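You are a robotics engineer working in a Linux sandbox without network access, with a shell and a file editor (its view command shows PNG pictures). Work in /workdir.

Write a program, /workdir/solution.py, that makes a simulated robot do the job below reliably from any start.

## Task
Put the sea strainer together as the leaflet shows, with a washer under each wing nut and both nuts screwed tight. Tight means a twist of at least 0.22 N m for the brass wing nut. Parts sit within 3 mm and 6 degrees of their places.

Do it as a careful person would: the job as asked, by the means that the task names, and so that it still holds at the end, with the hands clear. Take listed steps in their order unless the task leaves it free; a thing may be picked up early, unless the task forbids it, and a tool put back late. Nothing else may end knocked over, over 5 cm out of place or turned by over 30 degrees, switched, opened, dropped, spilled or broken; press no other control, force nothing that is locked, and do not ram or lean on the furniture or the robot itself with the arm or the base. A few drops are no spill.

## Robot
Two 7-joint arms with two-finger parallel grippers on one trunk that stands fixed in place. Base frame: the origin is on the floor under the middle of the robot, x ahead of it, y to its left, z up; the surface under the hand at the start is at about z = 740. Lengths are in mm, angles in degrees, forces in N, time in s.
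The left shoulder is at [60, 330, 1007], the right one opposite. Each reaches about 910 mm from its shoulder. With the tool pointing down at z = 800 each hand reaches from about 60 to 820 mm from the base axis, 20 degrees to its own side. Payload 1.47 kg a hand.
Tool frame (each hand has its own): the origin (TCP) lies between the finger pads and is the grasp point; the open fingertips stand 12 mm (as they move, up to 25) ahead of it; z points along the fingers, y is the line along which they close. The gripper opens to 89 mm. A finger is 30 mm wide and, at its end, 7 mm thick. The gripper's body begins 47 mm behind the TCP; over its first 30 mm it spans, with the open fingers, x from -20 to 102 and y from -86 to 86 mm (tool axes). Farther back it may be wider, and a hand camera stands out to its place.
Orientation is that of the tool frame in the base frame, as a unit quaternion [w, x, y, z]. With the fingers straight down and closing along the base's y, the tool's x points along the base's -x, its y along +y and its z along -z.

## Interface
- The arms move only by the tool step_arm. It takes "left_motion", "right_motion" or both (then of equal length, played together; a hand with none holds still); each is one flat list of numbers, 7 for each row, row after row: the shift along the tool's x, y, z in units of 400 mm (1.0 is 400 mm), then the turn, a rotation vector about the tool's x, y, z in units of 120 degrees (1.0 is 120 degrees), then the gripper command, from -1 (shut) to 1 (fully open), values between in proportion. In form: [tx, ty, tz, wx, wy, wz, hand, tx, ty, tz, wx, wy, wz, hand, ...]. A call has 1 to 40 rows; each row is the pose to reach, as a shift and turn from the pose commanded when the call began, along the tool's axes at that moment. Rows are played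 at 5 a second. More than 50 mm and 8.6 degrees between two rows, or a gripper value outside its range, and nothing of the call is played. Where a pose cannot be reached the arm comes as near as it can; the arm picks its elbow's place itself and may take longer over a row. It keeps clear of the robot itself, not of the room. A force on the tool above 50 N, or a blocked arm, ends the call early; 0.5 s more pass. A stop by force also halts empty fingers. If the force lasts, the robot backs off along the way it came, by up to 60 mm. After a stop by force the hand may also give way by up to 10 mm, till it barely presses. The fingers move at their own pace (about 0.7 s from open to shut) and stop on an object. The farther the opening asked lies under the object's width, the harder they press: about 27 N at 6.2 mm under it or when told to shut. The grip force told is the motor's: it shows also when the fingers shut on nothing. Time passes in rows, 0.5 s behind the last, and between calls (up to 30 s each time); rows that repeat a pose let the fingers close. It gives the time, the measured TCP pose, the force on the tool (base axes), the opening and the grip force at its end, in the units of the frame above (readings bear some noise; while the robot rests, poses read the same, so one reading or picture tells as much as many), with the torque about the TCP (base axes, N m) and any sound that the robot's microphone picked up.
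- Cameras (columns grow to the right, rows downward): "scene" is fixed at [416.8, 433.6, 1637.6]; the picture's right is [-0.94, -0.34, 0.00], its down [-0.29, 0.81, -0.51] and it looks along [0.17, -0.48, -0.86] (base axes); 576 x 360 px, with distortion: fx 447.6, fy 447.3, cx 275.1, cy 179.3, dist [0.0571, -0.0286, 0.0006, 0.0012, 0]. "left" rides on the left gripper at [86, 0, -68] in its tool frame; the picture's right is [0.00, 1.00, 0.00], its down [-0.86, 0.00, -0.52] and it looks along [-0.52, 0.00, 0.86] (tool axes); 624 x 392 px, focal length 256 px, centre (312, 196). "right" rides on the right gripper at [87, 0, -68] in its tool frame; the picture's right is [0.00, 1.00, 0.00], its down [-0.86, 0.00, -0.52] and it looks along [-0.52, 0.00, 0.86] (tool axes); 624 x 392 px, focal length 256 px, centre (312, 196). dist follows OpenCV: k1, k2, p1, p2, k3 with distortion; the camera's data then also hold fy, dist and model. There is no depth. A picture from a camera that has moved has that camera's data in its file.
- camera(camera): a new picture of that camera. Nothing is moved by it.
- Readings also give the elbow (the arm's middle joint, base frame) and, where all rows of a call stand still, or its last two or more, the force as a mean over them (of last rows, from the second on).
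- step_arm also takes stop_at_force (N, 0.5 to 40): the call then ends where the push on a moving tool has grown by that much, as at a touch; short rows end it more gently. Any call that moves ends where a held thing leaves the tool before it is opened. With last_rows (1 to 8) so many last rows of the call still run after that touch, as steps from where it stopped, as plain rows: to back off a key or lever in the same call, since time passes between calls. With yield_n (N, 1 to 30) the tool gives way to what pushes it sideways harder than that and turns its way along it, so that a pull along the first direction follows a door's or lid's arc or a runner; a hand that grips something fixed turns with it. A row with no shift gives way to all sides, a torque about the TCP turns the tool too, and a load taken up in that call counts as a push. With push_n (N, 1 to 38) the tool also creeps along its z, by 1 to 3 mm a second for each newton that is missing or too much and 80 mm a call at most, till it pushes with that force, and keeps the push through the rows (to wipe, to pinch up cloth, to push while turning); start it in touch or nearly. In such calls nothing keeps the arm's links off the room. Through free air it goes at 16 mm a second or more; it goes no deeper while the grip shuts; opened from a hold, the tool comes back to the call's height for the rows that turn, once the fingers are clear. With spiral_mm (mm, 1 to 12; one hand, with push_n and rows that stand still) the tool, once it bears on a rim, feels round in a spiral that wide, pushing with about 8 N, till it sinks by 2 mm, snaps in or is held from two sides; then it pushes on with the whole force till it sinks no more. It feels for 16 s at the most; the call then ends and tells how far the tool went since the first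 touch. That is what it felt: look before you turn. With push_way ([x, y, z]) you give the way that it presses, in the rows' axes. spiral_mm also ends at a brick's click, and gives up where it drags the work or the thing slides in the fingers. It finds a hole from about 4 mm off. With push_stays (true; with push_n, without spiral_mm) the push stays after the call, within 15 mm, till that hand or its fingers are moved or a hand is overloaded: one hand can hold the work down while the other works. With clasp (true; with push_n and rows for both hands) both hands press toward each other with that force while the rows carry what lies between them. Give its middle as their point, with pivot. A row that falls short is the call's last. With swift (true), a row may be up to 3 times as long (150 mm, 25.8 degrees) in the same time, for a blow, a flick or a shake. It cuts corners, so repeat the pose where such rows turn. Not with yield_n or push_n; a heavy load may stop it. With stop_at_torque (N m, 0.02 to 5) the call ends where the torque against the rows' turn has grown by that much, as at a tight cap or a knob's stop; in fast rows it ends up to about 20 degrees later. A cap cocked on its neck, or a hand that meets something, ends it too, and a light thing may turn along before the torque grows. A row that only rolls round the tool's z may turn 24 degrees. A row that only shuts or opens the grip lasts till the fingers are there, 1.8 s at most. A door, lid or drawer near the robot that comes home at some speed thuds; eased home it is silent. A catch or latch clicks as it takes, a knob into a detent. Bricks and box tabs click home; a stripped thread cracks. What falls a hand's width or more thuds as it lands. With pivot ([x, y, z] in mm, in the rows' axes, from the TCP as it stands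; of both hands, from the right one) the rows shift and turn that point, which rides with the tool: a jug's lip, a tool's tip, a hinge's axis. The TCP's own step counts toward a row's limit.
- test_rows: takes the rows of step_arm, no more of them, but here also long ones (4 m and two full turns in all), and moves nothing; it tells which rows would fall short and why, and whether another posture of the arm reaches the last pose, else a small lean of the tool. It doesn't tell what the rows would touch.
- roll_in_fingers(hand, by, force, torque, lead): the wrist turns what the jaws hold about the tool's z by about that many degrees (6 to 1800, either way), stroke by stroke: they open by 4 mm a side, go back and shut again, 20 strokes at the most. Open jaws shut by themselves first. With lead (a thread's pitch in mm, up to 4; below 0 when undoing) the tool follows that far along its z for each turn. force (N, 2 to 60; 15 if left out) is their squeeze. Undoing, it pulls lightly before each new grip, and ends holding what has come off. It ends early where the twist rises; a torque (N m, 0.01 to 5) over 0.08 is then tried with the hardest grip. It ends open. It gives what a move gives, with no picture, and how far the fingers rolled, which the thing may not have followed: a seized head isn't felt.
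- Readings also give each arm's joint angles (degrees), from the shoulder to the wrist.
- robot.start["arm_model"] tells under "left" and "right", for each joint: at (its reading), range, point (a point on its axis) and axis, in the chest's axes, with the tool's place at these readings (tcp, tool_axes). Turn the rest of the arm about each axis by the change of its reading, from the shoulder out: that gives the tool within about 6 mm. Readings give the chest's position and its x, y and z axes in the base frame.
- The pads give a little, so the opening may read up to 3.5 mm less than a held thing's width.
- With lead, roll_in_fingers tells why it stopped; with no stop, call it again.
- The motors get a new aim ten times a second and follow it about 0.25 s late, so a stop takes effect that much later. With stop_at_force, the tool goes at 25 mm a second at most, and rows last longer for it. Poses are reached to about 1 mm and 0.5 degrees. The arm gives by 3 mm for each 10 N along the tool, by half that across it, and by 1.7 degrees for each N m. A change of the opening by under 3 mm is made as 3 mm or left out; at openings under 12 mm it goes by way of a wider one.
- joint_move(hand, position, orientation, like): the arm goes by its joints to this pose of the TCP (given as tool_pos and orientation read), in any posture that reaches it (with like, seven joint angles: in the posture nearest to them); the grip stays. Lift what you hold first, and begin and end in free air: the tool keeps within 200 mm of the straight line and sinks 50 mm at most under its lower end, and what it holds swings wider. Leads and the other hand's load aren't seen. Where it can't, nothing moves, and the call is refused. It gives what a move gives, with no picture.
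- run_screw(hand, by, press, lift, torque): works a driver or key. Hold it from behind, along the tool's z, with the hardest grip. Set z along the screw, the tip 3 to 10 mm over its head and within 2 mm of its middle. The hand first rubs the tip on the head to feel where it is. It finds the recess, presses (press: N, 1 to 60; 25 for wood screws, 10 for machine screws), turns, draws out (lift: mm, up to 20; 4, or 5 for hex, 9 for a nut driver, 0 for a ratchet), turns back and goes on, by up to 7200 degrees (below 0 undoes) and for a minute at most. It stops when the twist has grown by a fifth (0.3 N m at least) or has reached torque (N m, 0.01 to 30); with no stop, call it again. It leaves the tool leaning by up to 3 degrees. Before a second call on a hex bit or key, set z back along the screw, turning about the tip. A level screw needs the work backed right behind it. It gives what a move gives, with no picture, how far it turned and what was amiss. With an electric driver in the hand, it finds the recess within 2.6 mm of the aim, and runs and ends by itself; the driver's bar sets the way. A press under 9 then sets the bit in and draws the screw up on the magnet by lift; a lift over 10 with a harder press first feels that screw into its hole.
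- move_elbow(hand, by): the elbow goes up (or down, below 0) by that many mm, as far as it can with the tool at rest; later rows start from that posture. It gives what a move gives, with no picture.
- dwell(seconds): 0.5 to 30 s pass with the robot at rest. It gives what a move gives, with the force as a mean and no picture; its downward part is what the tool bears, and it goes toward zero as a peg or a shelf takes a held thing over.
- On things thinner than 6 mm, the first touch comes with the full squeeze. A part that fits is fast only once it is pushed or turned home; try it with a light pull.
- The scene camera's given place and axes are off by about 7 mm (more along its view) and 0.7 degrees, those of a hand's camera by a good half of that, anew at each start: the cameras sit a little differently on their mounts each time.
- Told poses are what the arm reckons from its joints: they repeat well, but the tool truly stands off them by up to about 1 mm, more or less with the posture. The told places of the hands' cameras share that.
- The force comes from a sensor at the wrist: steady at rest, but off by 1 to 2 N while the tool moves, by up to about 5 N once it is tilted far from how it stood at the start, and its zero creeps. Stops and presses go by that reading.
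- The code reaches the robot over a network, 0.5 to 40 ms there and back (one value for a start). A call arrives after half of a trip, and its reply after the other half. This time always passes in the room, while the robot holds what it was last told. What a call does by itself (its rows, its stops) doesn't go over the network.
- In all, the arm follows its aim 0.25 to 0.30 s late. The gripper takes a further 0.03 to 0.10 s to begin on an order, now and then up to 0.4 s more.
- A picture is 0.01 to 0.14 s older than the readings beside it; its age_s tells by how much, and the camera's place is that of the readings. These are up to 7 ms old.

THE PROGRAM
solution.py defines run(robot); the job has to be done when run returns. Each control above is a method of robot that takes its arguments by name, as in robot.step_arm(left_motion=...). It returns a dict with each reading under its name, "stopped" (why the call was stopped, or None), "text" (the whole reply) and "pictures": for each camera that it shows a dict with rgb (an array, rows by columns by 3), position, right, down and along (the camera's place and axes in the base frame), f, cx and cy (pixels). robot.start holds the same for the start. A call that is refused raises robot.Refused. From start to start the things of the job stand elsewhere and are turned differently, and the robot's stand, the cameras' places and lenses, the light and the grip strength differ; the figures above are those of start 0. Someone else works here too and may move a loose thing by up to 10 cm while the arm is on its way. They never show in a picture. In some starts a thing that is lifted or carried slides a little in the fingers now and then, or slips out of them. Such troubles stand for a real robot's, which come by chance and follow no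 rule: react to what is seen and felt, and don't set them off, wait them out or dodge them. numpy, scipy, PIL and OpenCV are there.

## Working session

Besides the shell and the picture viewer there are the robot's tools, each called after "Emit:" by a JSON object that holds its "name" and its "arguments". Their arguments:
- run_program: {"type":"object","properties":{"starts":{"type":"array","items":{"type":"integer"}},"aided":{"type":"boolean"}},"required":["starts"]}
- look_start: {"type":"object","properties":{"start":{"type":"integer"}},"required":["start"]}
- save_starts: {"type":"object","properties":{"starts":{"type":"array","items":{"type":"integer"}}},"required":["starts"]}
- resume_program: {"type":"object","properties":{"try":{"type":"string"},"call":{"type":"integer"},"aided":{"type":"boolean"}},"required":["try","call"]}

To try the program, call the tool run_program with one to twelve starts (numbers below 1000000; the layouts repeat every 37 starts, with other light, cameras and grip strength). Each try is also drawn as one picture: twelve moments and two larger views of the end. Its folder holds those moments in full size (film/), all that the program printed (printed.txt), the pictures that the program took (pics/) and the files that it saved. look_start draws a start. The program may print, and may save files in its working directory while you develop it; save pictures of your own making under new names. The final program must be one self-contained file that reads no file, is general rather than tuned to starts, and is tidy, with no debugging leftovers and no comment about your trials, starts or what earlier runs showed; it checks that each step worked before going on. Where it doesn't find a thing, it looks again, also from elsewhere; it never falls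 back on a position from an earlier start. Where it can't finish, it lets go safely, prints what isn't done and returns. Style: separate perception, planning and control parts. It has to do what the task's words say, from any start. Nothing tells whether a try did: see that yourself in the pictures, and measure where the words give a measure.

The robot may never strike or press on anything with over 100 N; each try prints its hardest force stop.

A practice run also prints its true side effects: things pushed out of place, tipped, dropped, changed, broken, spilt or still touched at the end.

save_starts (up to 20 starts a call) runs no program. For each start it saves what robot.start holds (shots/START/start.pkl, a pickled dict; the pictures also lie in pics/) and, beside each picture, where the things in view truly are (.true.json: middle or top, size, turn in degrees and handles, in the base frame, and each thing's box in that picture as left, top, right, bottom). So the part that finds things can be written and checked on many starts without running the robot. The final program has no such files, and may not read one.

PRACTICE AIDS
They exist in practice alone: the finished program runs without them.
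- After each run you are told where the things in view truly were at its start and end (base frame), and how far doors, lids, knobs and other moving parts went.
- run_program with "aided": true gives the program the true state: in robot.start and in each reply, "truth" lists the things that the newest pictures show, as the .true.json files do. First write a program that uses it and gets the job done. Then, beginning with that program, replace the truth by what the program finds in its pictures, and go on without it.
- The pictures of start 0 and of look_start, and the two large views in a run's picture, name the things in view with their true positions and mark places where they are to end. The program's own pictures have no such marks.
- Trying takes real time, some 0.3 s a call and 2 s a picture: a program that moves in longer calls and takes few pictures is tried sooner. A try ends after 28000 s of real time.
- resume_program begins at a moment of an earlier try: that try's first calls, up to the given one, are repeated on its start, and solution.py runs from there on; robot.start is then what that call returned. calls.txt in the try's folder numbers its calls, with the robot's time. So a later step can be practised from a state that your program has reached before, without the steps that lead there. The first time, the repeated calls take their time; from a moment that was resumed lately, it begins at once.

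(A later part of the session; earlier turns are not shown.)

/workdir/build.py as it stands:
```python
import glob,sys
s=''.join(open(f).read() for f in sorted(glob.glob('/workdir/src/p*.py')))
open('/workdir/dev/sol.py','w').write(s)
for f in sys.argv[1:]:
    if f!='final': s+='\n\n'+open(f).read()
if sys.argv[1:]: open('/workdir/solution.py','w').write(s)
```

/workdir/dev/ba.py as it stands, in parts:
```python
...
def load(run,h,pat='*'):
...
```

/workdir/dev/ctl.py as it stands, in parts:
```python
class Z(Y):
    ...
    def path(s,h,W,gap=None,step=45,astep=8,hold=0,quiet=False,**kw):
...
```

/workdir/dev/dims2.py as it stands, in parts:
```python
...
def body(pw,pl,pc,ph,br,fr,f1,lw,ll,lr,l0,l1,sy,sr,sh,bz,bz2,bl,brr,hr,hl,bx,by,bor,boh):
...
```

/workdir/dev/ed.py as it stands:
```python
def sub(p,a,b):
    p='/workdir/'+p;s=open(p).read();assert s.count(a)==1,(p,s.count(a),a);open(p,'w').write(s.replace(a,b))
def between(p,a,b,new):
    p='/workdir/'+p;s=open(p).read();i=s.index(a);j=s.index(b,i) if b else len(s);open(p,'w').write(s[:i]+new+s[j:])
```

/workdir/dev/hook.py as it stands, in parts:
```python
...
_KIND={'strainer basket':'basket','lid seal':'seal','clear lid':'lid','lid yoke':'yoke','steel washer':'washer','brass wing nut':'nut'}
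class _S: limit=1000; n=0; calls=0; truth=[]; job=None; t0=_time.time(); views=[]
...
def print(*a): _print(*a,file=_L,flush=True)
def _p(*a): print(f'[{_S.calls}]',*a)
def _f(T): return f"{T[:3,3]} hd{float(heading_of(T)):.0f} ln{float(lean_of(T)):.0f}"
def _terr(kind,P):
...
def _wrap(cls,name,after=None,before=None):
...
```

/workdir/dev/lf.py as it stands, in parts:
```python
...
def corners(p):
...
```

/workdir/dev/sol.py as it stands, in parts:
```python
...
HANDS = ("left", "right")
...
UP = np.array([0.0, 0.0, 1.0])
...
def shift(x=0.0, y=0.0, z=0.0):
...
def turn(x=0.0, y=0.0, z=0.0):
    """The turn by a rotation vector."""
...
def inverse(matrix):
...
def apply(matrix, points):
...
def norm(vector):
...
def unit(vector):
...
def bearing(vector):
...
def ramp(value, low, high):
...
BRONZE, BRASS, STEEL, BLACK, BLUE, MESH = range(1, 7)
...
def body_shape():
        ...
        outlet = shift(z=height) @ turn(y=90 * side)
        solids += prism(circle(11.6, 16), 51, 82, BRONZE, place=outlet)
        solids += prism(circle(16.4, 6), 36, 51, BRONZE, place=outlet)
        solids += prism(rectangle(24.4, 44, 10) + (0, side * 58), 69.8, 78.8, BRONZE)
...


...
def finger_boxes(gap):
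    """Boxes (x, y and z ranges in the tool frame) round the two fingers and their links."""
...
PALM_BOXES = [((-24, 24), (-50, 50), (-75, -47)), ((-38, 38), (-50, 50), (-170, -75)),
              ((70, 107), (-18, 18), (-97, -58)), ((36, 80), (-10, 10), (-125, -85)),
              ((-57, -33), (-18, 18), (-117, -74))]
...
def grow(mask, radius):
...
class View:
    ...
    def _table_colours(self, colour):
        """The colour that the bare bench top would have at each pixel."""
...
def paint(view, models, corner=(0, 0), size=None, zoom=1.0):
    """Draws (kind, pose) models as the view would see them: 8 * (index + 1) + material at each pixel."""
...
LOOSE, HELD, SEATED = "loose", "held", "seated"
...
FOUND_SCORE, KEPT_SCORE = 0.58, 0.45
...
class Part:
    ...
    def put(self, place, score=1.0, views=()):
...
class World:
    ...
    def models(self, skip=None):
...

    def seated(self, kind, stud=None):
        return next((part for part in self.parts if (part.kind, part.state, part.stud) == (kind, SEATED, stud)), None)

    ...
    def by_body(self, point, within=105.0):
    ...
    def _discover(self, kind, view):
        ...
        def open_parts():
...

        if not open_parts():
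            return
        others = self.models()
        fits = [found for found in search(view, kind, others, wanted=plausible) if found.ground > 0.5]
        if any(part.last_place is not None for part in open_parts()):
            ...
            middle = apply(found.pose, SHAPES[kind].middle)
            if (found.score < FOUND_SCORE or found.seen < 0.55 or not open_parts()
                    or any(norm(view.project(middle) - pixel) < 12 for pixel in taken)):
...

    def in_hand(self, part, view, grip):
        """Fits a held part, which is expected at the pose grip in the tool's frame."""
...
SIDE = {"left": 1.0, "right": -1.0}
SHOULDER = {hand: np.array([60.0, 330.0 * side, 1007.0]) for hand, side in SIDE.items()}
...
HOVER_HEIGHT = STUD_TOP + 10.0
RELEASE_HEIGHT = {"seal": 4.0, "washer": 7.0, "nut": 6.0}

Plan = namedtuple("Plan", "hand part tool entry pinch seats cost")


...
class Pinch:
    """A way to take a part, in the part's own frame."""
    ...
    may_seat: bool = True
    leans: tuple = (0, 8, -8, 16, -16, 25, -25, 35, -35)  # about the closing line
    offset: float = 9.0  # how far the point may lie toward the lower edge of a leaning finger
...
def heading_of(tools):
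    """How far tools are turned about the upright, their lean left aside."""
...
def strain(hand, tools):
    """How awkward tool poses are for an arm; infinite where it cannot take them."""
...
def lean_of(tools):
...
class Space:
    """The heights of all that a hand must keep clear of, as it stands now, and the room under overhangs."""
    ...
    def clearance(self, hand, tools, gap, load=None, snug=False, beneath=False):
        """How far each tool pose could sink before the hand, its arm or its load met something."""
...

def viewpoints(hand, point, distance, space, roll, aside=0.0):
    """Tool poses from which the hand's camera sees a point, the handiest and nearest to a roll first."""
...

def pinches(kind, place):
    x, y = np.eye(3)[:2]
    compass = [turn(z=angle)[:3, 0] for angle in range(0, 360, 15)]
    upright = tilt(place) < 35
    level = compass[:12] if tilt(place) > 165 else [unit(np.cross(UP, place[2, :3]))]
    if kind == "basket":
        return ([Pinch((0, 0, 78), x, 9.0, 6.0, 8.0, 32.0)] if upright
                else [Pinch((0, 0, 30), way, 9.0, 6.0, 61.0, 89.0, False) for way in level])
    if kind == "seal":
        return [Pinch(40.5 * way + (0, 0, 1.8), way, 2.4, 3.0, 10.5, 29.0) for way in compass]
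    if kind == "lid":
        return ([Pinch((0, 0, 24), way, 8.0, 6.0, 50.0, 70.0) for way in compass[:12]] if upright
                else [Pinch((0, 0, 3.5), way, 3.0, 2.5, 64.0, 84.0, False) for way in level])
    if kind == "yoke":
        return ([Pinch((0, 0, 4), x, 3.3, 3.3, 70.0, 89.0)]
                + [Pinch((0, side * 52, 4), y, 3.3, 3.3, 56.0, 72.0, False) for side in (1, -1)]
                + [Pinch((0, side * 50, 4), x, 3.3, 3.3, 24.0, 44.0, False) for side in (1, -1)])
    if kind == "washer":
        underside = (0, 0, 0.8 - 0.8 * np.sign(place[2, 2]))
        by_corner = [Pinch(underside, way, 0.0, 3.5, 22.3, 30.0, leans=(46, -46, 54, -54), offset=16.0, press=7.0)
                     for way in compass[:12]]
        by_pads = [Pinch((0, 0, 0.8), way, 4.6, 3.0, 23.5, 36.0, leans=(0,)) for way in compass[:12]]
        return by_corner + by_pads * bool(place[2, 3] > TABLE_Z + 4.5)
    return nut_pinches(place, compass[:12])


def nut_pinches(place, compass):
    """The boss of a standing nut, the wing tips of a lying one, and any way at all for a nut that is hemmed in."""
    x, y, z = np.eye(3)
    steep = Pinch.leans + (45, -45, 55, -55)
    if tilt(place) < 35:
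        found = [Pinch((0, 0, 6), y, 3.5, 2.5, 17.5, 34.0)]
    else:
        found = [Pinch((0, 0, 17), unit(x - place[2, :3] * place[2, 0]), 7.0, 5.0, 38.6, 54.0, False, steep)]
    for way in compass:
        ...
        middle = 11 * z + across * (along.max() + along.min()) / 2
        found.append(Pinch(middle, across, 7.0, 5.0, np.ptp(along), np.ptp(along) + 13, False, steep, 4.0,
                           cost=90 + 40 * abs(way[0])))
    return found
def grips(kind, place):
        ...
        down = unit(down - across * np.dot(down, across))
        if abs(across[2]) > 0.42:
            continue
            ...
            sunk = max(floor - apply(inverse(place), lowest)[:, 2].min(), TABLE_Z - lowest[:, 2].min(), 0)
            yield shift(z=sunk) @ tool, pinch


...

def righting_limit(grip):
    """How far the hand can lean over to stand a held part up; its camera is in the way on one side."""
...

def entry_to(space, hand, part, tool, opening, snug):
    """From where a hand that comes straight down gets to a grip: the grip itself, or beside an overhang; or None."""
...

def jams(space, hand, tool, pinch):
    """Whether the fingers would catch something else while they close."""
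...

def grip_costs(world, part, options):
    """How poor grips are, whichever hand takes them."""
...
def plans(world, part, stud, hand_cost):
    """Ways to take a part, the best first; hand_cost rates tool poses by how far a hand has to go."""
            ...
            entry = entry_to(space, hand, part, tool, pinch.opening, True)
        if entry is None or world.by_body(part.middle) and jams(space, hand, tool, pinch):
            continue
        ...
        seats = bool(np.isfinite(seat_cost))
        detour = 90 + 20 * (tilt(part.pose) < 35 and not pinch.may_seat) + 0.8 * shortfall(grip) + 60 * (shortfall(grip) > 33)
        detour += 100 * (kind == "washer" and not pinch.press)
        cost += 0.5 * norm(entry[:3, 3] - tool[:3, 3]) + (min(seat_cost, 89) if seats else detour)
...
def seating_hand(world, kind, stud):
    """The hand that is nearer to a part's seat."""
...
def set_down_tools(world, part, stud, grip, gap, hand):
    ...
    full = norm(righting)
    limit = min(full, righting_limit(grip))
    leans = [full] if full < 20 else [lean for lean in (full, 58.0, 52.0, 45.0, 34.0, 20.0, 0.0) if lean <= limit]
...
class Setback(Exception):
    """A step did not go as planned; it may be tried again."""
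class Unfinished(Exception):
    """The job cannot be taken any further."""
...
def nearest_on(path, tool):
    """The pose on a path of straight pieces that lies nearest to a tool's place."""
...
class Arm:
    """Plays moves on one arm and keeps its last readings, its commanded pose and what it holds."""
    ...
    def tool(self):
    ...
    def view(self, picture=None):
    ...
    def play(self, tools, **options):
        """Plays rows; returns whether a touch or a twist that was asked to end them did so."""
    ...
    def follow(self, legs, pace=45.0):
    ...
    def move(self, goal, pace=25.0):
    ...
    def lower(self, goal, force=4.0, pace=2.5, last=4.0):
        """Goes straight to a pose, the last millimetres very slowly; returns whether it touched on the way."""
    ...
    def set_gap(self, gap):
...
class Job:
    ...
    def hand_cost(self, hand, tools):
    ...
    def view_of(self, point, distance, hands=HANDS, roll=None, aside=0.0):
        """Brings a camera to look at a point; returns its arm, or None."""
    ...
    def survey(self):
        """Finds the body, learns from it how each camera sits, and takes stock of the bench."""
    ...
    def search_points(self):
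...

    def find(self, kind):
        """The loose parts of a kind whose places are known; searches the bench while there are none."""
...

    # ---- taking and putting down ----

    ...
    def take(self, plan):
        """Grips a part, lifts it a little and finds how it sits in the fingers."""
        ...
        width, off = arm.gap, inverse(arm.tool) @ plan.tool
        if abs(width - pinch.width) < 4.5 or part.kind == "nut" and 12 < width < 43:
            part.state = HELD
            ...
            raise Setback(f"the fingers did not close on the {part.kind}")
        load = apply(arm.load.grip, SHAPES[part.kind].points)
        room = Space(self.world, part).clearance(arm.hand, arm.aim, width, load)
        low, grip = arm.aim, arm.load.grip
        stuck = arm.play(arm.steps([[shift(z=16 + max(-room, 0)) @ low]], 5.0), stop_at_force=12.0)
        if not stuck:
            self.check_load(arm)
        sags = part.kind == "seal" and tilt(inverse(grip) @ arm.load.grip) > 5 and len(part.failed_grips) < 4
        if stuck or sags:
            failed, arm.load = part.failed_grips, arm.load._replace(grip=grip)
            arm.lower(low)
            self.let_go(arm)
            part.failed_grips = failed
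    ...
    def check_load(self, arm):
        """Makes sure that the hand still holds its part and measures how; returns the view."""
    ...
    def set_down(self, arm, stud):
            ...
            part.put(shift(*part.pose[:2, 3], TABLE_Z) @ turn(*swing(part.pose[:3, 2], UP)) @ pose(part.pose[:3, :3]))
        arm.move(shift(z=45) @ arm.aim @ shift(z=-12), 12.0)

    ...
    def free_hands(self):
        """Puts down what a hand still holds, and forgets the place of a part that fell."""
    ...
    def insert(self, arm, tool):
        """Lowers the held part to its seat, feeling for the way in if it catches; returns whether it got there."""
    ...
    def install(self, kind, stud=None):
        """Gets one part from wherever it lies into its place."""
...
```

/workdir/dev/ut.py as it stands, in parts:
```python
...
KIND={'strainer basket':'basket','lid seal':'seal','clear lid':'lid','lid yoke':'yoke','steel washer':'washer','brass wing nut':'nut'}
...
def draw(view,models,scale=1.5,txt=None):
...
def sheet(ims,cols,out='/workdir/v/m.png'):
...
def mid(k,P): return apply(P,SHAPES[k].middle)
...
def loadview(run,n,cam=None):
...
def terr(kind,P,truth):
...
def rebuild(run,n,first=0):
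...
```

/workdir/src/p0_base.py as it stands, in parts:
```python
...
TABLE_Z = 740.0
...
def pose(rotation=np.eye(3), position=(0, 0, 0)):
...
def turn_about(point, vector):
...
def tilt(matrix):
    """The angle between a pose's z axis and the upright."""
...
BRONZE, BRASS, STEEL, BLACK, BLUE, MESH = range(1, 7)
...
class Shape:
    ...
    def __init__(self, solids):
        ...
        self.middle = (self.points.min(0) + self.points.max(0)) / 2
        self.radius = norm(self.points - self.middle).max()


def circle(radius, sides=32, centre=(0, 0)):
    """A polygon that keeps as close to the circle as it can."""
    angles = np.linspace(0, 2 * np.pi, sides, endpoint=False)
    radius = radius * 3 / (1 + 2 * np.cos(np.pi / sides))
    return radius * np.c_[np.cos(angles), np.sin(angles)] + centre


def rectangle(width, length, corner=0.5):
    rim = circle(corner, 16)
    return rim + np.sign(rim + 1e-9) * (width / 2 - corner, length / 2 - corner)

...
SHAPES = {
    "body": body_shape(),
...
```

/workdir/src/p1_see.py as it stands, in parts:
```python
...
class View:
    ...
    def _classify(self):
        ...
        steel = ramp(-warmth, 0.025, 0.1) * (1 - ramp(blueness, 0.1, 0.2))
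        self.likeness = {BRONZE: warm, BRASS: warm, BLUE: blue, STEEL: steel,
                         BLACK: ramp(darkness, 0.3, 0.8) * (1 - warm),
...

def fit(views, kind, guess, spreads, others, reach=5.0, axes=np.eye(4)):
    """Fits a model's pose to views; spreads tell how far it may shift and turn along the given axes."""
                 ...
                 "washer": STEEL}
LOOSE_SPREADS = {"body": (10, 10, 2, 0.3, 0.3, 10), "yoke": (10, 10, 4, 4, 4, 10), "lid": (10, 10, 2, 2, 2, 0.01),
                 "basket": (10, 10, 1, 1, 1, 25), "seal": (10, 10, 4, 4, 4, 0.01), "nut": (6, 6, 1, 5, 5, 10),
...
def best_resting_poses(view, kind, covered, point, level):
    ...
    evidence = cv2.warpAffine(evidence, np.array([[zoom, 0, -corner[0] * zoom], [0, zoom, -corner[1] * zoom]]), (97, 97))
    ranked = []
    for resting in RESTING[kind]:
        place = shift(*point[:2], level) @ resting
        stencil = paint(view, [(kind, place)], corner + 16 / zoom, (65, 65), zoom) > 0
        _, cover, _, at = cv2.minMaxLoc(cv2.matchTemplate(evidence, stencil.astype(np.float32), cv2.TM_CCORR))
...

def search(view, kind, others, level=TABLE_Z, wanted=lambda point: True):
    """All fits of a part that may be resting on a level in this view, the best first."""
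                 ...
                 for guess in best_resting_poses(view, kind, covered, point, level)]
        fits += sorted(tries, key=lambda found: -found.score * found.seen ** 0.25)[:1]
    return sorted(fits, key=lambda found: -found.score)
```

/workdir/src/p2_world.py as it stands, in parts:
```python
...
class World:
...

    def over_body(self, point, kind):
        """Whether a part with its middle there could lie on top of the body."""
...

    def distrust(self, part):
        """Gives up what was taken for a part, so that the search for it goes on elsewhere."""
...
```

```bash
cd /workdir/dev; cat > t6.py <<'E'
from ut import *
import sol
for r in sorted(glob.glob('/workdir/runs/035*'))[:9]:
    r=os.path.basename(r);out={'nut':[],'yoke':[],'body':[]}
    for n in list(range(10,60,3)):
        try: v=loadview(r,n)
        except FileNotFoundError: break
        M=v.d['models']
        if v.d['load']: continue
        lab=paint(v,M)
        red,green,blue=cv2.split(np.log(cv2.GaussianBlur(v.rgb,(0,0),.8)+8));c=cv2.merge([red-green,blue-green,green]);c-=v._table_colours(c)
        wa=.45*c[...,0]-.89*c[...,1];bl=-c[...,0]-.45*c[...,1]
        for i,(k,P) in enumerate(M):
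            if k in out:
                m=(lab//8==i+1)&np.isin(lab%8,(BRONZE,BRASS))&~v.fingers
                m=~grow(~m,1)&(wa>.15)
                out[k].append(np.c_[wa[m],bl[m],bl[m]/wa[m]])
    print(r,' | '.join(f"{k} w{np.percentile(np.vstack(o)[:,0],[10,50,90]).round(2).tolist()} ratio{np.percentile(np.vstack(o)[:,2],[3,10,50,90,97]).round(2).tolist()}" for k,o in out.items()))
E
python t6.py 2>&1 | sed 's/\([0-9]\.[0-9][0-9]\)[0-9]*/\1/g'
```

```text
035_start112 nut w[0.33, 0.55, 0.74] ratio[-0.15, -0.06, 0.06, 0.12, 0.2] | yoke w[0.3, 0.38, 0.46] ratio[-0.52, -0.37, -0.25, -0.17, -0.11] | body w[0.32, 0.53, 0.73] ratio[-0.47, -0.35, -0.15, 0.08, 0.14]
035_start130 nut w[0.35, 0.49, 0.72] ratio[-0.07, -0.0, 0.08, 0.13, 0.16] | yoke w[0.3, 0.36, 0.47] ratio[-0.43, -0.36, -0.25, -0.15, -0.1] | body w[0.32, 0.49, 0.68] ratio[-0.5, -0.35, -0.21, 0.07, 0.1]
035_start131 nut w[0.32, 0.52, 0.78] ratio[-0.14, -0.05, 0.06, 0.14, 0.2] | yoke w[0.31, 0.37, 0.4] ratio[-0.45, -0.34, -0.26, -0.22, -0.15] | body w[0.35, 0.49, 0.72] ratio[-0.44, -0.33, -0.21, 0.05, 0.12]
035_start132 nut w[0.3, 0.5, 0.74] ratio[-0.12, -0.04, 0.07, 0.14, 0.18] | yoke w[0.27, 0.37, 0.56] ratio[-0.55, -0.45, -0.23, -0.14, -0.11] | body w[0.36, 0.56, 0.72] ratio[-0.43, -0.31, -0.18, 0.04, 0.11]
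035_start133 nut w[0.32, 0.48, 0.71] ratio[-0.14, -0.04, 0.06, 0.13, 0.17] | yoke w[0.31, 0.36, 0.39] ratio[-0.43, -0.31, -0.26, -0.18, -0.14] | body w[0.3, 0.47, 0.66] ratio[-0.46, -0.34, -0.2, 0.07, 0.11]
035_start134 nut w[0.32, 0.46, 0.62] ratio[-0.04, 0.01, 0.08, 0.14, 0.18] | yoke w[0.28, 0.36, 0.45] ratio[-0.4, -0.33, -0.26, -0.18, -0.1] | body w[0.31, 0.49, 0.72] ratio[-0.53, -0.35, -0.19, 0.07, 0.11]
035_start135 nut w[0.33, 0.48, 0.69] ratio[-0.1, -0.04, 0.07, 0.15, 0.19] | yoke w[0.3, 0.37, 0.44] ratio[-0.42, -0.34, -0.26, -0.14, -0.08] | body w[0.34, 0.51, 0.69] ratio[-0.48, -0.34, -0.21, -0.06, 0.07]
035_start136 nut w[0.31, 0.48, 0.67] ratio[-0.09, -0.03, 0.07, 0.12, 0.15] | yoke w[0.29, 0.36, 0.39] ratio[-0.39, -0.32, -0.26, -0.22, -0.17] | body w[0.34, 0.52, 0.72] ratio[-0.45, -0.34, -0.21, -0.06, 0.08]
035_start138 nut w[0.32, 0.47, 0.72] ratio[-0.18, -0.05, 0.07, 0.17, 0.21] | yoke w[0.26, 0.36, 0.42] ratio[-0.53, -0.41, -0.25, -0.17, -0.11] | body w[0.34, 0.56, 0.72] ratio[-0.48, -0.32, -0.13, 0.07, 0.11]
```

```bash
cd /workdir; cp -r src src_035; python - <<'E'
import sys; sys.path.insert(0,'dev')
from ed import *
sub('src/p1_see.py','''        self.likeness = {BRONZE: warm, BRASS: warm, BLUE: blue, STEEL: steel,''','''        brass = warm * ramp(blueness / np.maximum(warmth, 0.1), -0.19, -0.07)
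        self.likeness = {BRONZE: warm, BRASS: brass, BLUE: blue, STEEL: steel,''')
sub('src/p0_base.py','''51, 82, BRONZE, place=outlet)''','''51, 82, BRASS, place=outlet)''')
sub('src/p0_base.py','''36, 51, BRONZE, place=outlet)''','''36, 51, BRASS, place=outlet)''')
E
cp dev/sol.py dev/sol_old.py; python build.py; cd dev; cat > t7.py <<'E'
from ut import *
import sol,sol_old
from multiprocessing import Pool
cv2.setNumThreads(1)
def job(r):
    out=[]
    for n in range(10,140,2):
        try: d=pickle.load(open(f'{r}/w{n:03d}.pkl','rb'))
        except FileNotFoundError: break
        vs=[]
        for S in (sol_old,sol):
            cam=S.Camera();cam.correction=d['corr'];cam.calibrated=d['cal'];cam.table_colour=d['tint'];vs.append(S.View(d['pic'],cam,d['tool'],d['gap']))
        M=d['models']
        for i,(k,P) in enumerate(M):
            if k not in('nut','body'): continue
            m=mid(k,P)
            if k=='body' and n%6: continue
            T=[t for t in d['truth'] if KIND.get(t['name'])==k and norm(m-t['centre'])<6]
            if vs[0].scale(m)<.7 or (k=='nut' and not T): continue
            st='body' if k=='body' else 'held' if d['load'] and norm(m-d['tool'][:3,3])<40 else 'seat' if m[2]>840 else 'loose'
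            row=[]
            for S,v in zip((sol_old,sol),vs):
                f=S.fit([v],k,shift(.8,-.8,.5)@P,(3,3,2,2,2,8) if k=='nut' else (0.8, 0.8, 0.3, 0.01, 0.01, 0.3),M[:i]+M[i+1:],5.)
                row+=[f.score,f.seen,norm(mid(k,f.pose)-(T[0]['centre'] if k=='nut' else m))]
            if row[1]>.5: out.append((st,row))
    return out
if __name__=='__main__':
    R=sum(Pool(2).map(job,sorted(glob.glob('/workdir/runs/035*'))),[])
    np.set_printoptions(precision=2)
    for st in('body','loose','held','seat'):
        a=np.array([r for s,r in R if s==st]);print(st,len(a),'old sc',np.percentile(a[:,0],[2,10,50]),'err',np.percentile(a[:,2],[50,90,98]),'| new sc',np.percentile(a[:,3],[2,10,50]),'err',np.percentile(a[:,5],[50,90,98]))
E
time OMP_NUM_THREADS=1 OPENBLAS_NUM_THREADS=1 python t7.py
```

```text
body 10 old sc [0.71 0.72 0.78] err [0.87 1.39 1.6 ] | new sc [0.7  0.72 0.76] err [0.89 1.33 1.49]
loose 247 old sc [0.82 0.86 0.94] err [1.39 2.59 3.49] | new sc [0.83 0.87 0.94] err [1.39 2.57 3.49]
held 10 old sc [0.97 0.97 0.98] err [1.39 2.22 2.35] | new sc [0.96 0.97 0.98] err [1.41 2.21 2.37]
seat 283 old sc [0.4  0.82 0.88] err [1.93 2.86 3.5 ] | new sc [0.34 0.82 0.88] err [2.02 2.97 3.55]
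real	0m23.328s
user	0m44.663s
sys	0m0.604s
```

```bash
cd /workdir; python - <<'E'
import sys; sys.path.insert(0,'dev')
from ed import *
# ---- shapes
sub('src/p0_base.py','''        self.radius = norm(self.points - self.middle).max()
''','''        self.radius = norm(self.points - self.middle).max()

    @functools.cached_property
    def cloud(self):
        """Points inside the shape, in such an order that any first few are spread evenly through it."""
        solids = np.split(self.points, self.starts[1:])
        inner = np.vstack([corners + share * (corners.mean(0) - corners) for corners in solids for share in (0.2, 0.6)])
        chosen, distances = [inner[0]], np.inf
        while len(chosen) < 160:
            distances = np.minimum(distances, norm(inner - chosen[-1]))
            chosen.append(inner[distances.argmax()])
        return np.array(chosen)
''')
# ---- perception
open('src/p1_see.py','a').write('''

def colour_votes(view, kind, others):
    """Above 0 where a pixel has a part's colour that no known thing accounts for, below 0 where it has another."""
    material, painted = MAIN_MATERIAL[kind], paint(view, others) % 8
    doubt = np.where(painted > 0, 0.3, 1.0)
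    explained = grow(np.isin(painted, LOOKALIKES.get(material, material)), 2)
    return np.where(view.fingers | explained, 0, (1 + doubt) * view.likeness[material] - doubt)


def likely_poses(views, kind, others, near):
    """Poses of any attitude near a point that put a part where the views show its colour, the best first."""
    maps = [colour_votes(view, kind, others) for view in views]
    shape, chance = SHAPES[kind], np.random.default_rng(len(views))
    cloud = shape.cloud[:48] - shape.middle

    def votes(points):
        seen = sum(look_up(image, view.project(points), 0) for view, image in zip(views, maps))
        return np.where(points[..., 2] > TABLE_Z - 1, seen, -len(views))

    def rating(attitudes, middles):
        return votes(cloud @ np.swapaxes(attitudes, -1, -2) + middles[..., None, :]).mean(-1)

    spots = (*near[:2], TABLE_Z) + chance.uniform((-130, -130, 0), (130, 130, 150), (300000, 3))
    spots = spots[np.argsort(-votes(spots))[(600 * chance.random(12000) ** 2).astype(int)]]
    attitudes = Rotation.from_quat(chance.normal(size=(len(spots), 4))).as_matrix()
    middles = spots - (attitudes @ chance.choice(cloud, len(spots))[..., None])[..., 0]
    for count, spread in zip((150, 80, 50, 30, 20, 12, 12, 12), np.geomspace(0.25, 0.03, 8)):
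        best = np.argsort(-rating(attitudes, middles))[:count]
        steps = spread * chance.normal(size=(2, 50, count, 3)) * np.linspace(0, 1.3, 50)[:, None, None]
        attitudes = Rotation.from_rotvec(steps[0].reshape(-1, 3)).as_matrix().reshape(50, count, 3, 3) @ attitudes[best]
        middles = middles[best] + 0.5 * shape.radius * steps[1]
        climbed = rating(attitudes, middles).argmax(0), np.arange(count)
        attitudes, middles = attitudes[climbed], middles[climbed]
    ratings = rating(attitudes, middles)
    return [pose(attitudes[i], middles[i]) @ shift(*-shape.middle) for i in np.argsort(-ratings) if ratings[i] > 0.3]


def face_up(kind, place):
    """The pose with its z axis upward, for a part that is the same on both faces."""
    flips = kind in ("seal", "yoke", "washer") and tilt(place) > 90
    return place @ turn_about(SHAPES[kind].middle, (0, 180, 0)) if flips else place


def locate(views, kind, others, near):
    """The best fit to views from several sides of a part that may lean or hang in any way near a point."""
    fits = [fit(views, kind, face_up(kind, guess), (4, 4, 4, 8, 8, 8), others, 5.0)
            for guess in likely_poses(views, kind, others, near)[:8]]
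    return max(fits, key=lambda found: found.score * found.seen ** 0.25, default=Fit(None))
''')
sub('src/p1_see.py','''LOOSE_SPREADS =''','''LOOKALIKES = {BRONZE: (BRONZE, BRASS), STEEL: (STEEL, MESH), MESH: (MESH, STEEL, BLACK), BLACK: (BLACK, MESH)}
LOOSE_SPREADS =''')
# ---- world
between('src/p2_world.py','    def over_body(self','    def distrust(self','')
E
grep -n "distrust" -B6 -A5 src/p2_world.py; cat dev/ed.py
```

```text
127-        offset = inverse(self.seat(part.kind, stud)) @ part.pose
128-        return norm(offset[:2, 3]) < 8 and -8 < offset[2, 3] < 14 and tilt(offset) < 15
129-
130-    def by_body(self, point, within=105.0):
131-        return norm(point[:2] - self.body[:2, 3]) < within
132-
133:    def distrust(self, part):
134-        """Gives up what was taken for a part, so that the search for it goes on elsewhere."""
135-        self.ruled_out.append((part.kind, part.middle, np.inf))
136-        part.forget()
137-
138-    def spot_body(self, view):
def sub(p,a,b):
    p='/workdir/'+p;s=open(p).read();assert s.count(a)==1,(p,s.count(a),a);open(p,'w').write(s.replace(a,b))
def between(p,a,b,new):
    p='/workdir/'+p;s=open(p).read();i=s.index(a);j=s.index(b,i) if b else len(s);open(p,'w').write(s[:i]+new+s[j:])
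```

```bash
cd /workdir; python - <<'E'
import sys; sys.path.insert(0,'dev')
from ed import *
W='src/p2_world.py'
between(W,'        others = self.models()\n        fits = [found for found in search','    def in_hand(','''        for found in search(view, kind, self.models(), plausible):
            if found.score > FOUND_SCORE and found.seen > 0.55 and found.ground > 0.5 and open_parts():
                part = open_parts()[0]
                if part.pose is None or found.score > part.score + 0.15:
                    part.put(found.pose, found.score, [view])

    def find_fallen(self, kind, views, near):
        """Searches views from several sides for a missing part that does not lie flat on the bench."""
        found = locate(views, kind, self.models(), near)
        if found.score > KEPT_SCORE and found.seen > 0.35:
            part = next(part for part in self.parts if part.kind == kind and part.pose is None)
            part.put(found.pose, found.score, views)

''')
sub(W,'''    def seated(self, kind, stud=None):''','''    def loose(self, kind):
        return [part for part in self.parts if part.kind == kind and part.state == LOOSE and part.pose is not None]

    def seated(self, kind, stud=None):''')
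S='src/p1_see.py'
between(S,'def search(view','def colour_votes','''def search(view, kind, others, wanted=lambda point: True):
    """All fits of a part that may be resting on the bench in this view, the best first."""
    covered = accounted_for(view, others)
    height = TABLE_Z + (55.0 if kind == "basket" else apply(RESTING[kind][0], SHAPES[kind].middle)[2])
    fits = []
    for point in filter(wanted, patches(view, kind, covered, height)):
        reach = np.clip(0.12 * SHAPES[kind].radius * view.scale(point), 3, 8)
        tries = [fit([view], kind, guess, LOOSE_SPREADS[kind], others, reach)
                 for guess in best_resting_poses(view, kind, covered, point, TABLE_Z)]
        fits += sorted(tries, key=merit)[-1:]
    return sorted(fits, key=lambda found: -found.score)


''')
sub(S,'''    return max(fits, key=lambda found: found.score * found.seen ** 0.25, default=Fit(None))''','''    return max(fits, key=merit, default=Fit(None))''')
sub(S,'''def fit(views, kind,''','''def merit(found):
    return found.score * found.seen ** 0.25


def fit(views, kind,''')
sub(W,'''                      key=lambda found: -found.score * found.seen ** 0.25)''','''                      key=merit, reverse=True)''')
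sub(W,'''            if (found.score < FOUND''' if False else '''        if not open_parts():
            return
        for found in search''','''        if not open_parts():
            return
        for found in search''')

P='src/p3_plan.py'
between(P,'def pinches(kind, place):','    if kind == "washer":\n        underside','''def pinches(kind, place):
    x, y, z = np.eye(3)
    compass = [turn(z=angle)[:3, 0] for angle in range(0, 360, 15)]
    upright, on_edge = tilt(place) < 35, abs(tilt(place) - 90) < 44
    level = compass[:12] if tilt(place) > 165 else [unit(np.cross(UP, place[2, :3]))]

    def by_faces(points, thickness, depth=9.0):
        return [Pinch(point, z, depth, 3.0, thickness, thickness + 18, False, STEEP_LEANS) for point in points if on_edge]

    if kind == "basket":
        by_wall = [Pinch((0, 0, 30), way, 9.0, 6.0, 61.0, 89.0, False, STEEP_LEANS) for way in level]
        return [Pinch((0, 0, 78), x, 9.0, 6.0, 8.0, 32.0)] * (tilt(place) < 65) + by_wall * (not upright)
    if kind == "seal":
        return ([Pinch(40.5 * way + 1.8 * z, way, 2.4, 3.0, 10.5, 29.0) for way in compass]
                + by_faces([41.8 * way + 1.8 * z for way in compass], 4.0))
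    if kind == "lid":
        if upright:
            return [Pinch((0, 0, 24), way, 8.0, 6.0, 50.0, 70.0) for way in compass[:12]]
        return ([Pinch((0, 0, 29), way, 9.0, 5.0, 48.0, 68.0, True, STEEP_LEANS, 0.0) for way in level]
                + [Pinch((0, 0, 3.5), way, 3.0, 2.5, 64.0, 84.0, False, STEEP_LEANS) for way in level]
                + by_faces([40 * way + 10 * z for way in compass], 6.0, 5.0))
    if kind == "yoke":
        depth, ends = 3.3 if tilt(place) < 20 else 7.0, (y, -y)
        return ([Pinch(4 * z, x, depth, 3.3, 70.0, 89.0)]
                + [Pinch(52 * end + 4 * z, y, depth, 3.3, 56.0, 72.0, False, offset=0.0) for end in ends]
                + [Pinch(50 * end + 4 * z, x, depth, 3.3, 24.0, 44.0, False) for end in ends]
                + by_faces([far * end + 4 * z for end in ends for far in (40, 54, 68)]
                           + [30 * way + 4 * z for way in compass[::3]], 8.0))
''')
sub(P,'''    steep = Pinch.leans + (45, -45, 55, -55)
''','')
sub(P,'7.0, 5.0, 38.6, 54.0, False, steep)]','7.0, 5.0, 38.6, 54.0, False, STEEP_LEANS)]')
sub(P,'''False, steep, 4.0,
                           cost''','''False, STEEP_LEANS, 4.0,
                           cost''')
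sub(P,'''    leans: tuple = (0, 8, -8, 16, -16, 25, -25, 35, -35)  # about''','''    leans: tuple = LEANS  # about''')
sub(P,'''RELEASE_HEIGHT = {"seal": 4.0, "washer": 7.0, "nut": 6.0}
''','''RELEASE_HEIGHT = {"seal": 4.0, "washer": 7.0, "nut": 6.0}
LEANS = (0, 8, -8, 16, -16, 25, -25, 35, -35)
STEEP_LEANS = LEANS + (45, -45, 55, -55)
''')
sub(P,'''        if abs(across[2]) > 0.42:''','''        if abs(across[2]) > (0.42 if tilt(place) < 25 else 0.7):''')
sub(P,'''            yield shift(z=sunk) @ tool, pinch
''','''            tool = shift(z=sunk) @ tool
            if kind == "nut" or tilt(place) < 25 or not in_its_own_way(kind, place, tool, pinch.opening):
                yield tool, pinch


def in_its_own_way(kind, place, tool, opening):
    """Whether the open hand would meet the very part that it comes down to take."""
    points = apply(place, np.vstack([SHAPES[kind].points, SHAPES[kind].cloud]))
    points = apply(inverse(tool), points - np.multiply.outer((0, 8, 16, 28, 40), UP)[:, None]).reshape(-1, 1, 3)
    boxes = np.sort(finger_boxes(opening) + PALM_BOXES)
    return bool(((points > boxes[..., 0]) & (points < boxes[..., 1])).all(-1).any())


def unhooking(world, part):
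    """The moves that swing a ring out from under the lug it hangs on; a single null move for any other part."""
    x, y, z = apply(inverse(world.body), part.middle)
    if part.kind not in ("seal", "yoke") or tilt(part.pose) < 45 or norm((x, abs(y) - 62, z - 52)) > 30:
        return [np.eye(4)]
    pivot, axis = apply(world.body, (0, np.sign(y) * 55, 83)), np.sign(y) * world.body[:3, 0]
    short = {"seal": 28, "yoke": 42}[part.kind] - bearing((83 - z, abs(y) - 55))
    return [turn_about(pivot, axis * angle) for angle in np.arange(0, max(short, 0) + 3, 3.0)]
''')
between(P,'def righting_limit(grip):','def entry_to','''def righting_limit(kind, grip):
    """How far the hand can lean over to stand a held part up; its camera is in the way on one side."""
    down = -grip[:3, 2]
    if abs(down[1]) > 0.6:
        return 0.0 if kind == "nut" else 45.0
    return 58.0 if down[0] < 0 else 34.0


def shortfall(kind, grip):
    """By how much a held part falls short of upright when the hand leans over as far as it can."""
    return max(np.degrees(np.arccos(np.clip(-grip[2, 2], -1, 1))) - righting_limit(kind, grip), 0.0)


''')
sub(P,'''        detour = 90 + 20 * (tilt(part.pose) < 35 and not pinch.may_seat) + 0.8 * shortfall(grip) + 60 * (shortfall(grip) > 33)
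''','''        short = shortfall(kind, grip)
        detour = 90 + 20 * (tilt(part.pose) < 35 and not pinch.may_seat) + 0.8 * short + 60 * (short > 33)
''')
sub(P,'limit = min(full, righting_limit(grip))','limit = min(full, righting_limit(kind, grip))')
sub(P,'''    ranked = []
    for hand in HANDS:
        costs = base + np.maximum(strain(hand, tools), strain(hand, shift(z=45) @ tools)) + hand_cost(hand, tools)
''','''    freed, ranked = shift(z=45) @ unhooking(world, part)[-1], []
    for hand in HANDS:
        costs = base + np.maximum(strain(hand, tools), strain(hand, freed @ tools)) + hand_cost(hand, tools)
''')
sub(P,'''        if entry is None or world.by_body(part.middle) and jams(space, hand, tool, pinch):''','''        if entry is None or world.by_body(part.middle) and jams(space, hand, tool, pinch, unhooking(world, part)):''')
between(P,'def jams(','def grip_costs','''def jams(space, hand, tool, pinch, moves):
    """Whether the fingers would catch something else while they close, or in the moves that follow."""
    stages = [(tool, gap) for gap in np.arange(pinch.width, pinch.opening, 4.0)] + [(np.array(moves) @ tool, pinch.width)]
    return any(np.min(space.clearance(hand, tools, gap, snug=True, beneath=True)) < -2.5 for tools, gap in stages)


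''')
sub(P,'''def viewpoints(hand,''','''def roll_from(hand, point, side):
    """The roll at which a hand's camera stands on a given side of a point, told as a bearing."""
    return SIDE[hand] * (side + 180 - bearing(point - SHOULDER[hand])) % 360


def viewpoints(hand,''')

J='src/p5_job.py'
between(J,'    def find(self, kind):','    # ---- taking and putting down','''    def search_rounds(self, kind):
        """Looks to take in turn, as arguments of view_of, each lot with the point that it surrounds, if any."""
        world, centre = self.world, self.world.body[:3, 3]
        for part in world.parts:
            if part.kind == kind and part.pose is None and part.last_place is not None:
                point = np.array([*part.last_place[:2], TABLE_Z + 50 * world.by_body(part.last_place)])
                yield point, [(point, 160.0, HANDS, roll) for roll in (None, 60, 180, 300)]
        hand = seating_hand(world, "lid", None)
        for first in (45, 0):
            yield centre, [(centre + apply(turn(z=side), (45, 0, 30)), 130.0, [hand], roll_from(hand, centre, side))
                           for side in range(first, 360, 90)]
            yield None, [(point, 210.0, HANDS, 240 - 4 * first) for point in self.search_points()]
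            world.ruled_out.clear()

    def find(self, kind):
        """The loose parts of a kind whose places are known; searches the bench while there are none."""
        world, views = self.world, []
        for near, looks in self.search_rounds(kind):
            for look in looks:
                if world.loose(kind):
                    return world.loose(kind)
                arm = self.view_of(*look)
                if arm:
                    views.append(self.look(arm))
            if near is None:
                views = []
            elif len(views) > 1 and not world.loose(kind):
                world.find_fallen(kind, views, near)
        if not world.loose(kind):
            raise Unfinished(f"no {kind} was found")
        return world.loose(kind)

''')
sub(J,'''        if abs(width - pinch.width) < 4.5 or''','''        if abs(width - pinch.width) < min(4.5, 0.6 * pinch.width) or''')
sub(J,'''        load = apply(arm.load.grip, SHAPES[part.kind].points)
        room = Space(self.world, part).clearance(arm.hand, arm.aim, width, load)
        low, grip = arm.aim, arm.load.grip
        stuck = arm.play(arm.steps([[shift(z=16 + max(-room, 0)) @ low]], 5.0), stop_at_force=12.0)
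        if not stuck:
            self.check_load(arm)
        sags = part.kind == "seal" and tilt(inverse(grip) @ arm.load.grip) > 5 and len(part.failed_grips) < 4
        if stuck or sags:
            failed, arm.load = part.failed_grips, arm.load._replace(grip=grip)
            arm.lower(low)
''','''        self.lift(arm, plan.seats)

    def lift(self, arm, to_seat):
        """Raises a gripped part clear of its surroundings; puts it back if it sticks, or sags too much to be seated."""
        part, grip, width = arm.load
        freeing = [move @ arm.aim for move in unhooking(self.world, part)]
        room = Space(self.world, part).clearance(arm.hand, freeing[-1], width, apply(grip, SHAPES[part.kind].points))
        stuck = arm.play(arm.steps([[tool] for tool in freeing] + [[shift(z=16 + max(-room, 0)) @ freeing[-1]]], 5.0),
                         stop_at_force=12.0)
        if not stuck:
            self.check_load(arm)
        sags = to_seat and part.kind == "seal" and tilt(inverse(grip) @ arm.load.grip) > 5 and len(part.failed_grips) < 4
        if stuck or sags:
            failed, arm.load = part.failed_grips, arm.load._replace(grip=grip)
            arm.lower(nearest_on(freeing[:1] + freeing, arm.aim))
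''')
sub(J,'''        arm.move(shift(z=45) @ arm.aim @ shift(z=-12), 12.0)''','''        arm.follow([[shift(z=3) @ arm.aim @ shift(z=-24)], [shift(z=35) @ arm.aim @ shift(z=-24)]], 12.0)''')
E
grep -n '"seal": (10' src/p1_see.py
cat >> dev/hook.py <<'E'
_wrap(Job,'hover',lambda r,s,p,h:_S.verbose and _p('  hover',r,h,p.hand,_f(p.tool),'w%.0f c%.0f'%(p.pinch.width,p.cost)));_S.verbose=True
def _ff(r,s,kind,views,near):
    P=s.loose(kind);_p('  fallen',kind,[v.n for v in views],'NONE' if not P else '%.2f '%P[0].score+_terr(kind,P[0].pose))
_wrap(World,'find_fallen',_ff)
E
cat > dev/drop.py <<'E'
# practice only: lets each part go once on its way over the body
_D=dict(kinds=['seal','lid','yoke','washer','nut','basket'],done=set(),rng=None,on=False,radius=100,stop='nut')
_S.limit=1400
_lu=Job.line_up
def _line(s,arm,stud):
    _D['on']=True
    try: return _lu(s,arm,stud)
    finally: _D['on']=False
Job.line_up=_line
_fo=Arm.follow
def _follow2(s,legs,pace=45.0):
    k=s.load and s.load.part.kind
    if not(_D['on'] and k in _D['kinds'] and k not in _D['done']): return _fo(s,legs,pace)
    if _D['rng'] is None: _D['rng']=np.random.default_rng(int(abs(s.robot.start['left_tool_pos'][0])*1000))
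    rows=s.steps(legs,8.0);c=_S.job.world.body[:2,3]
    at=np.array([apply(r@s.load.grip,SHAPES[k].middle) for r in rows]);d=norm(at[:,:2]-c)
    want=_D['rng'].uniform(8,_D['radius']+(20 if k in('nut','washer') else 0))
    ok=np.flatnonzero((d<want)&(at[:,2]>TABLE_Z+100))
    if not len(ok): return _fo(s,legs,pace)
    _D['done'].add(k);i=ok[0]
    _fo(s,[rows[:i+1]],pace);s.set_gap(min(s.load.width+10,89));_p('DROP',k,'at',at[i]-(*c,TABLE_Z))
    s.gap_aim=0;s.play([shift(z=12)@s.aim]*3);_D['rep']=k
    raise Setback('dropped on purpose')
Arm.follow=_follow2
def _rep(r,s,arm):
    if _D.get('rep'):
        T=[t for t in _S.truth if _KIND.get(t['name'])==_D['rep']]
        if T: _p('LANDED',_D.pop('rep'),f'v{_S.n-1}',[(np.array(t['centre'])-s.world.body[:3,3],t['tilt'],t['yaw']) for t in T])
_wrap(Job,'look',_rep)
def _asm(s):
    s.survey()
    for a in (('basket',),('seal',),('lid',),('yoke',),('washer',1),('washer',-1),('nut',1)):
        try: s.install(*a)
        except Unfinished as e: _p('Stopped FAILED',e);s.free_hands()
        if a[0]==_D['stop']: break
Job.assemble=_asm
E
python build.py; sed -i "s/|lost|/|lost|DROP|LANDED|fallen|/" dev/tiny.sh
cd dev; cat > t8.py <<'E'
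from ut import *
import sol
for run,kind,ns in (('035_start141','seal',(18,19,20)),('035_start134','yoke',(38,39,40)),('035_start134','yoke',(38,39,40,41,42,43))):
    vs=[loadview(run,n) for n in ns];M=vs[0].d['models'];t=time.time()
    f=locate(vs,kind,M,M[0][1][:3,3]);print(run,f.score,f.seen,terr(kind,f.pose,vs[0].d['truth']),time.time()-t)
w=rebuild(run,43);p=w.parts[0];p.put(f.pose)
t=time.time()
for q in plans(w,p,None,lambda h,t:0)[:6]: print(q.hand,q.tool[:3,3],heading_of(q.tool).round(),lean_of(q.tool).round(),q.pinch.width,q.pinch.point,q.seats,round(q.cost))
print(time.time()-t,len(unhooking(w,p)))
sheet([draw(v,M+[(kind,f.pose)],.85) for v in vs],3)
E
python t8.py
```

```text
353:                 "basket": (10, 10, 1, 1, 1, 25), "seal": (10, 10, 4, 4, 4, 0.01), "nut": (6, 6, 1, 5, 5, 10),
035_start141 0.9055050773528102 0.8581399103432195 [570.3 108.1 821.2] tl1 | err[ 0.3 -0.9 -0.8] tl0 0.8308746814727783
035_start134 0.6888365929957605 0.894520346248122 [621.1   2.4 796.5] tl87 | err[ 1.1 -0.6 -0.5] tl92 dyaw83.3 0.882838249206543
035_start134 0.8579566325806982 0.8653133000829493 [620.5   3.3 796.4] tl92 | err[ 0.5  0.3 -0.6] tl92 dyaw-86.6 1.6748607158660889
left [679.4   1.8 848.9] 180.0 8.0 8.0 [  0. -68.   4.] False 193
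left [680.6   1.8 850. ] 180.0 16.0 8.0 [  0. -68.   4.] False 194
left [678.1   1.9 848.6] 180.0 2.0 8.0 [  0. -68.   4.] False 206
right [561.    3.8 778.6] 179.0 35.0 8.0 [ 0. 68.  4.] False 241
0.6224353313446045 14
```

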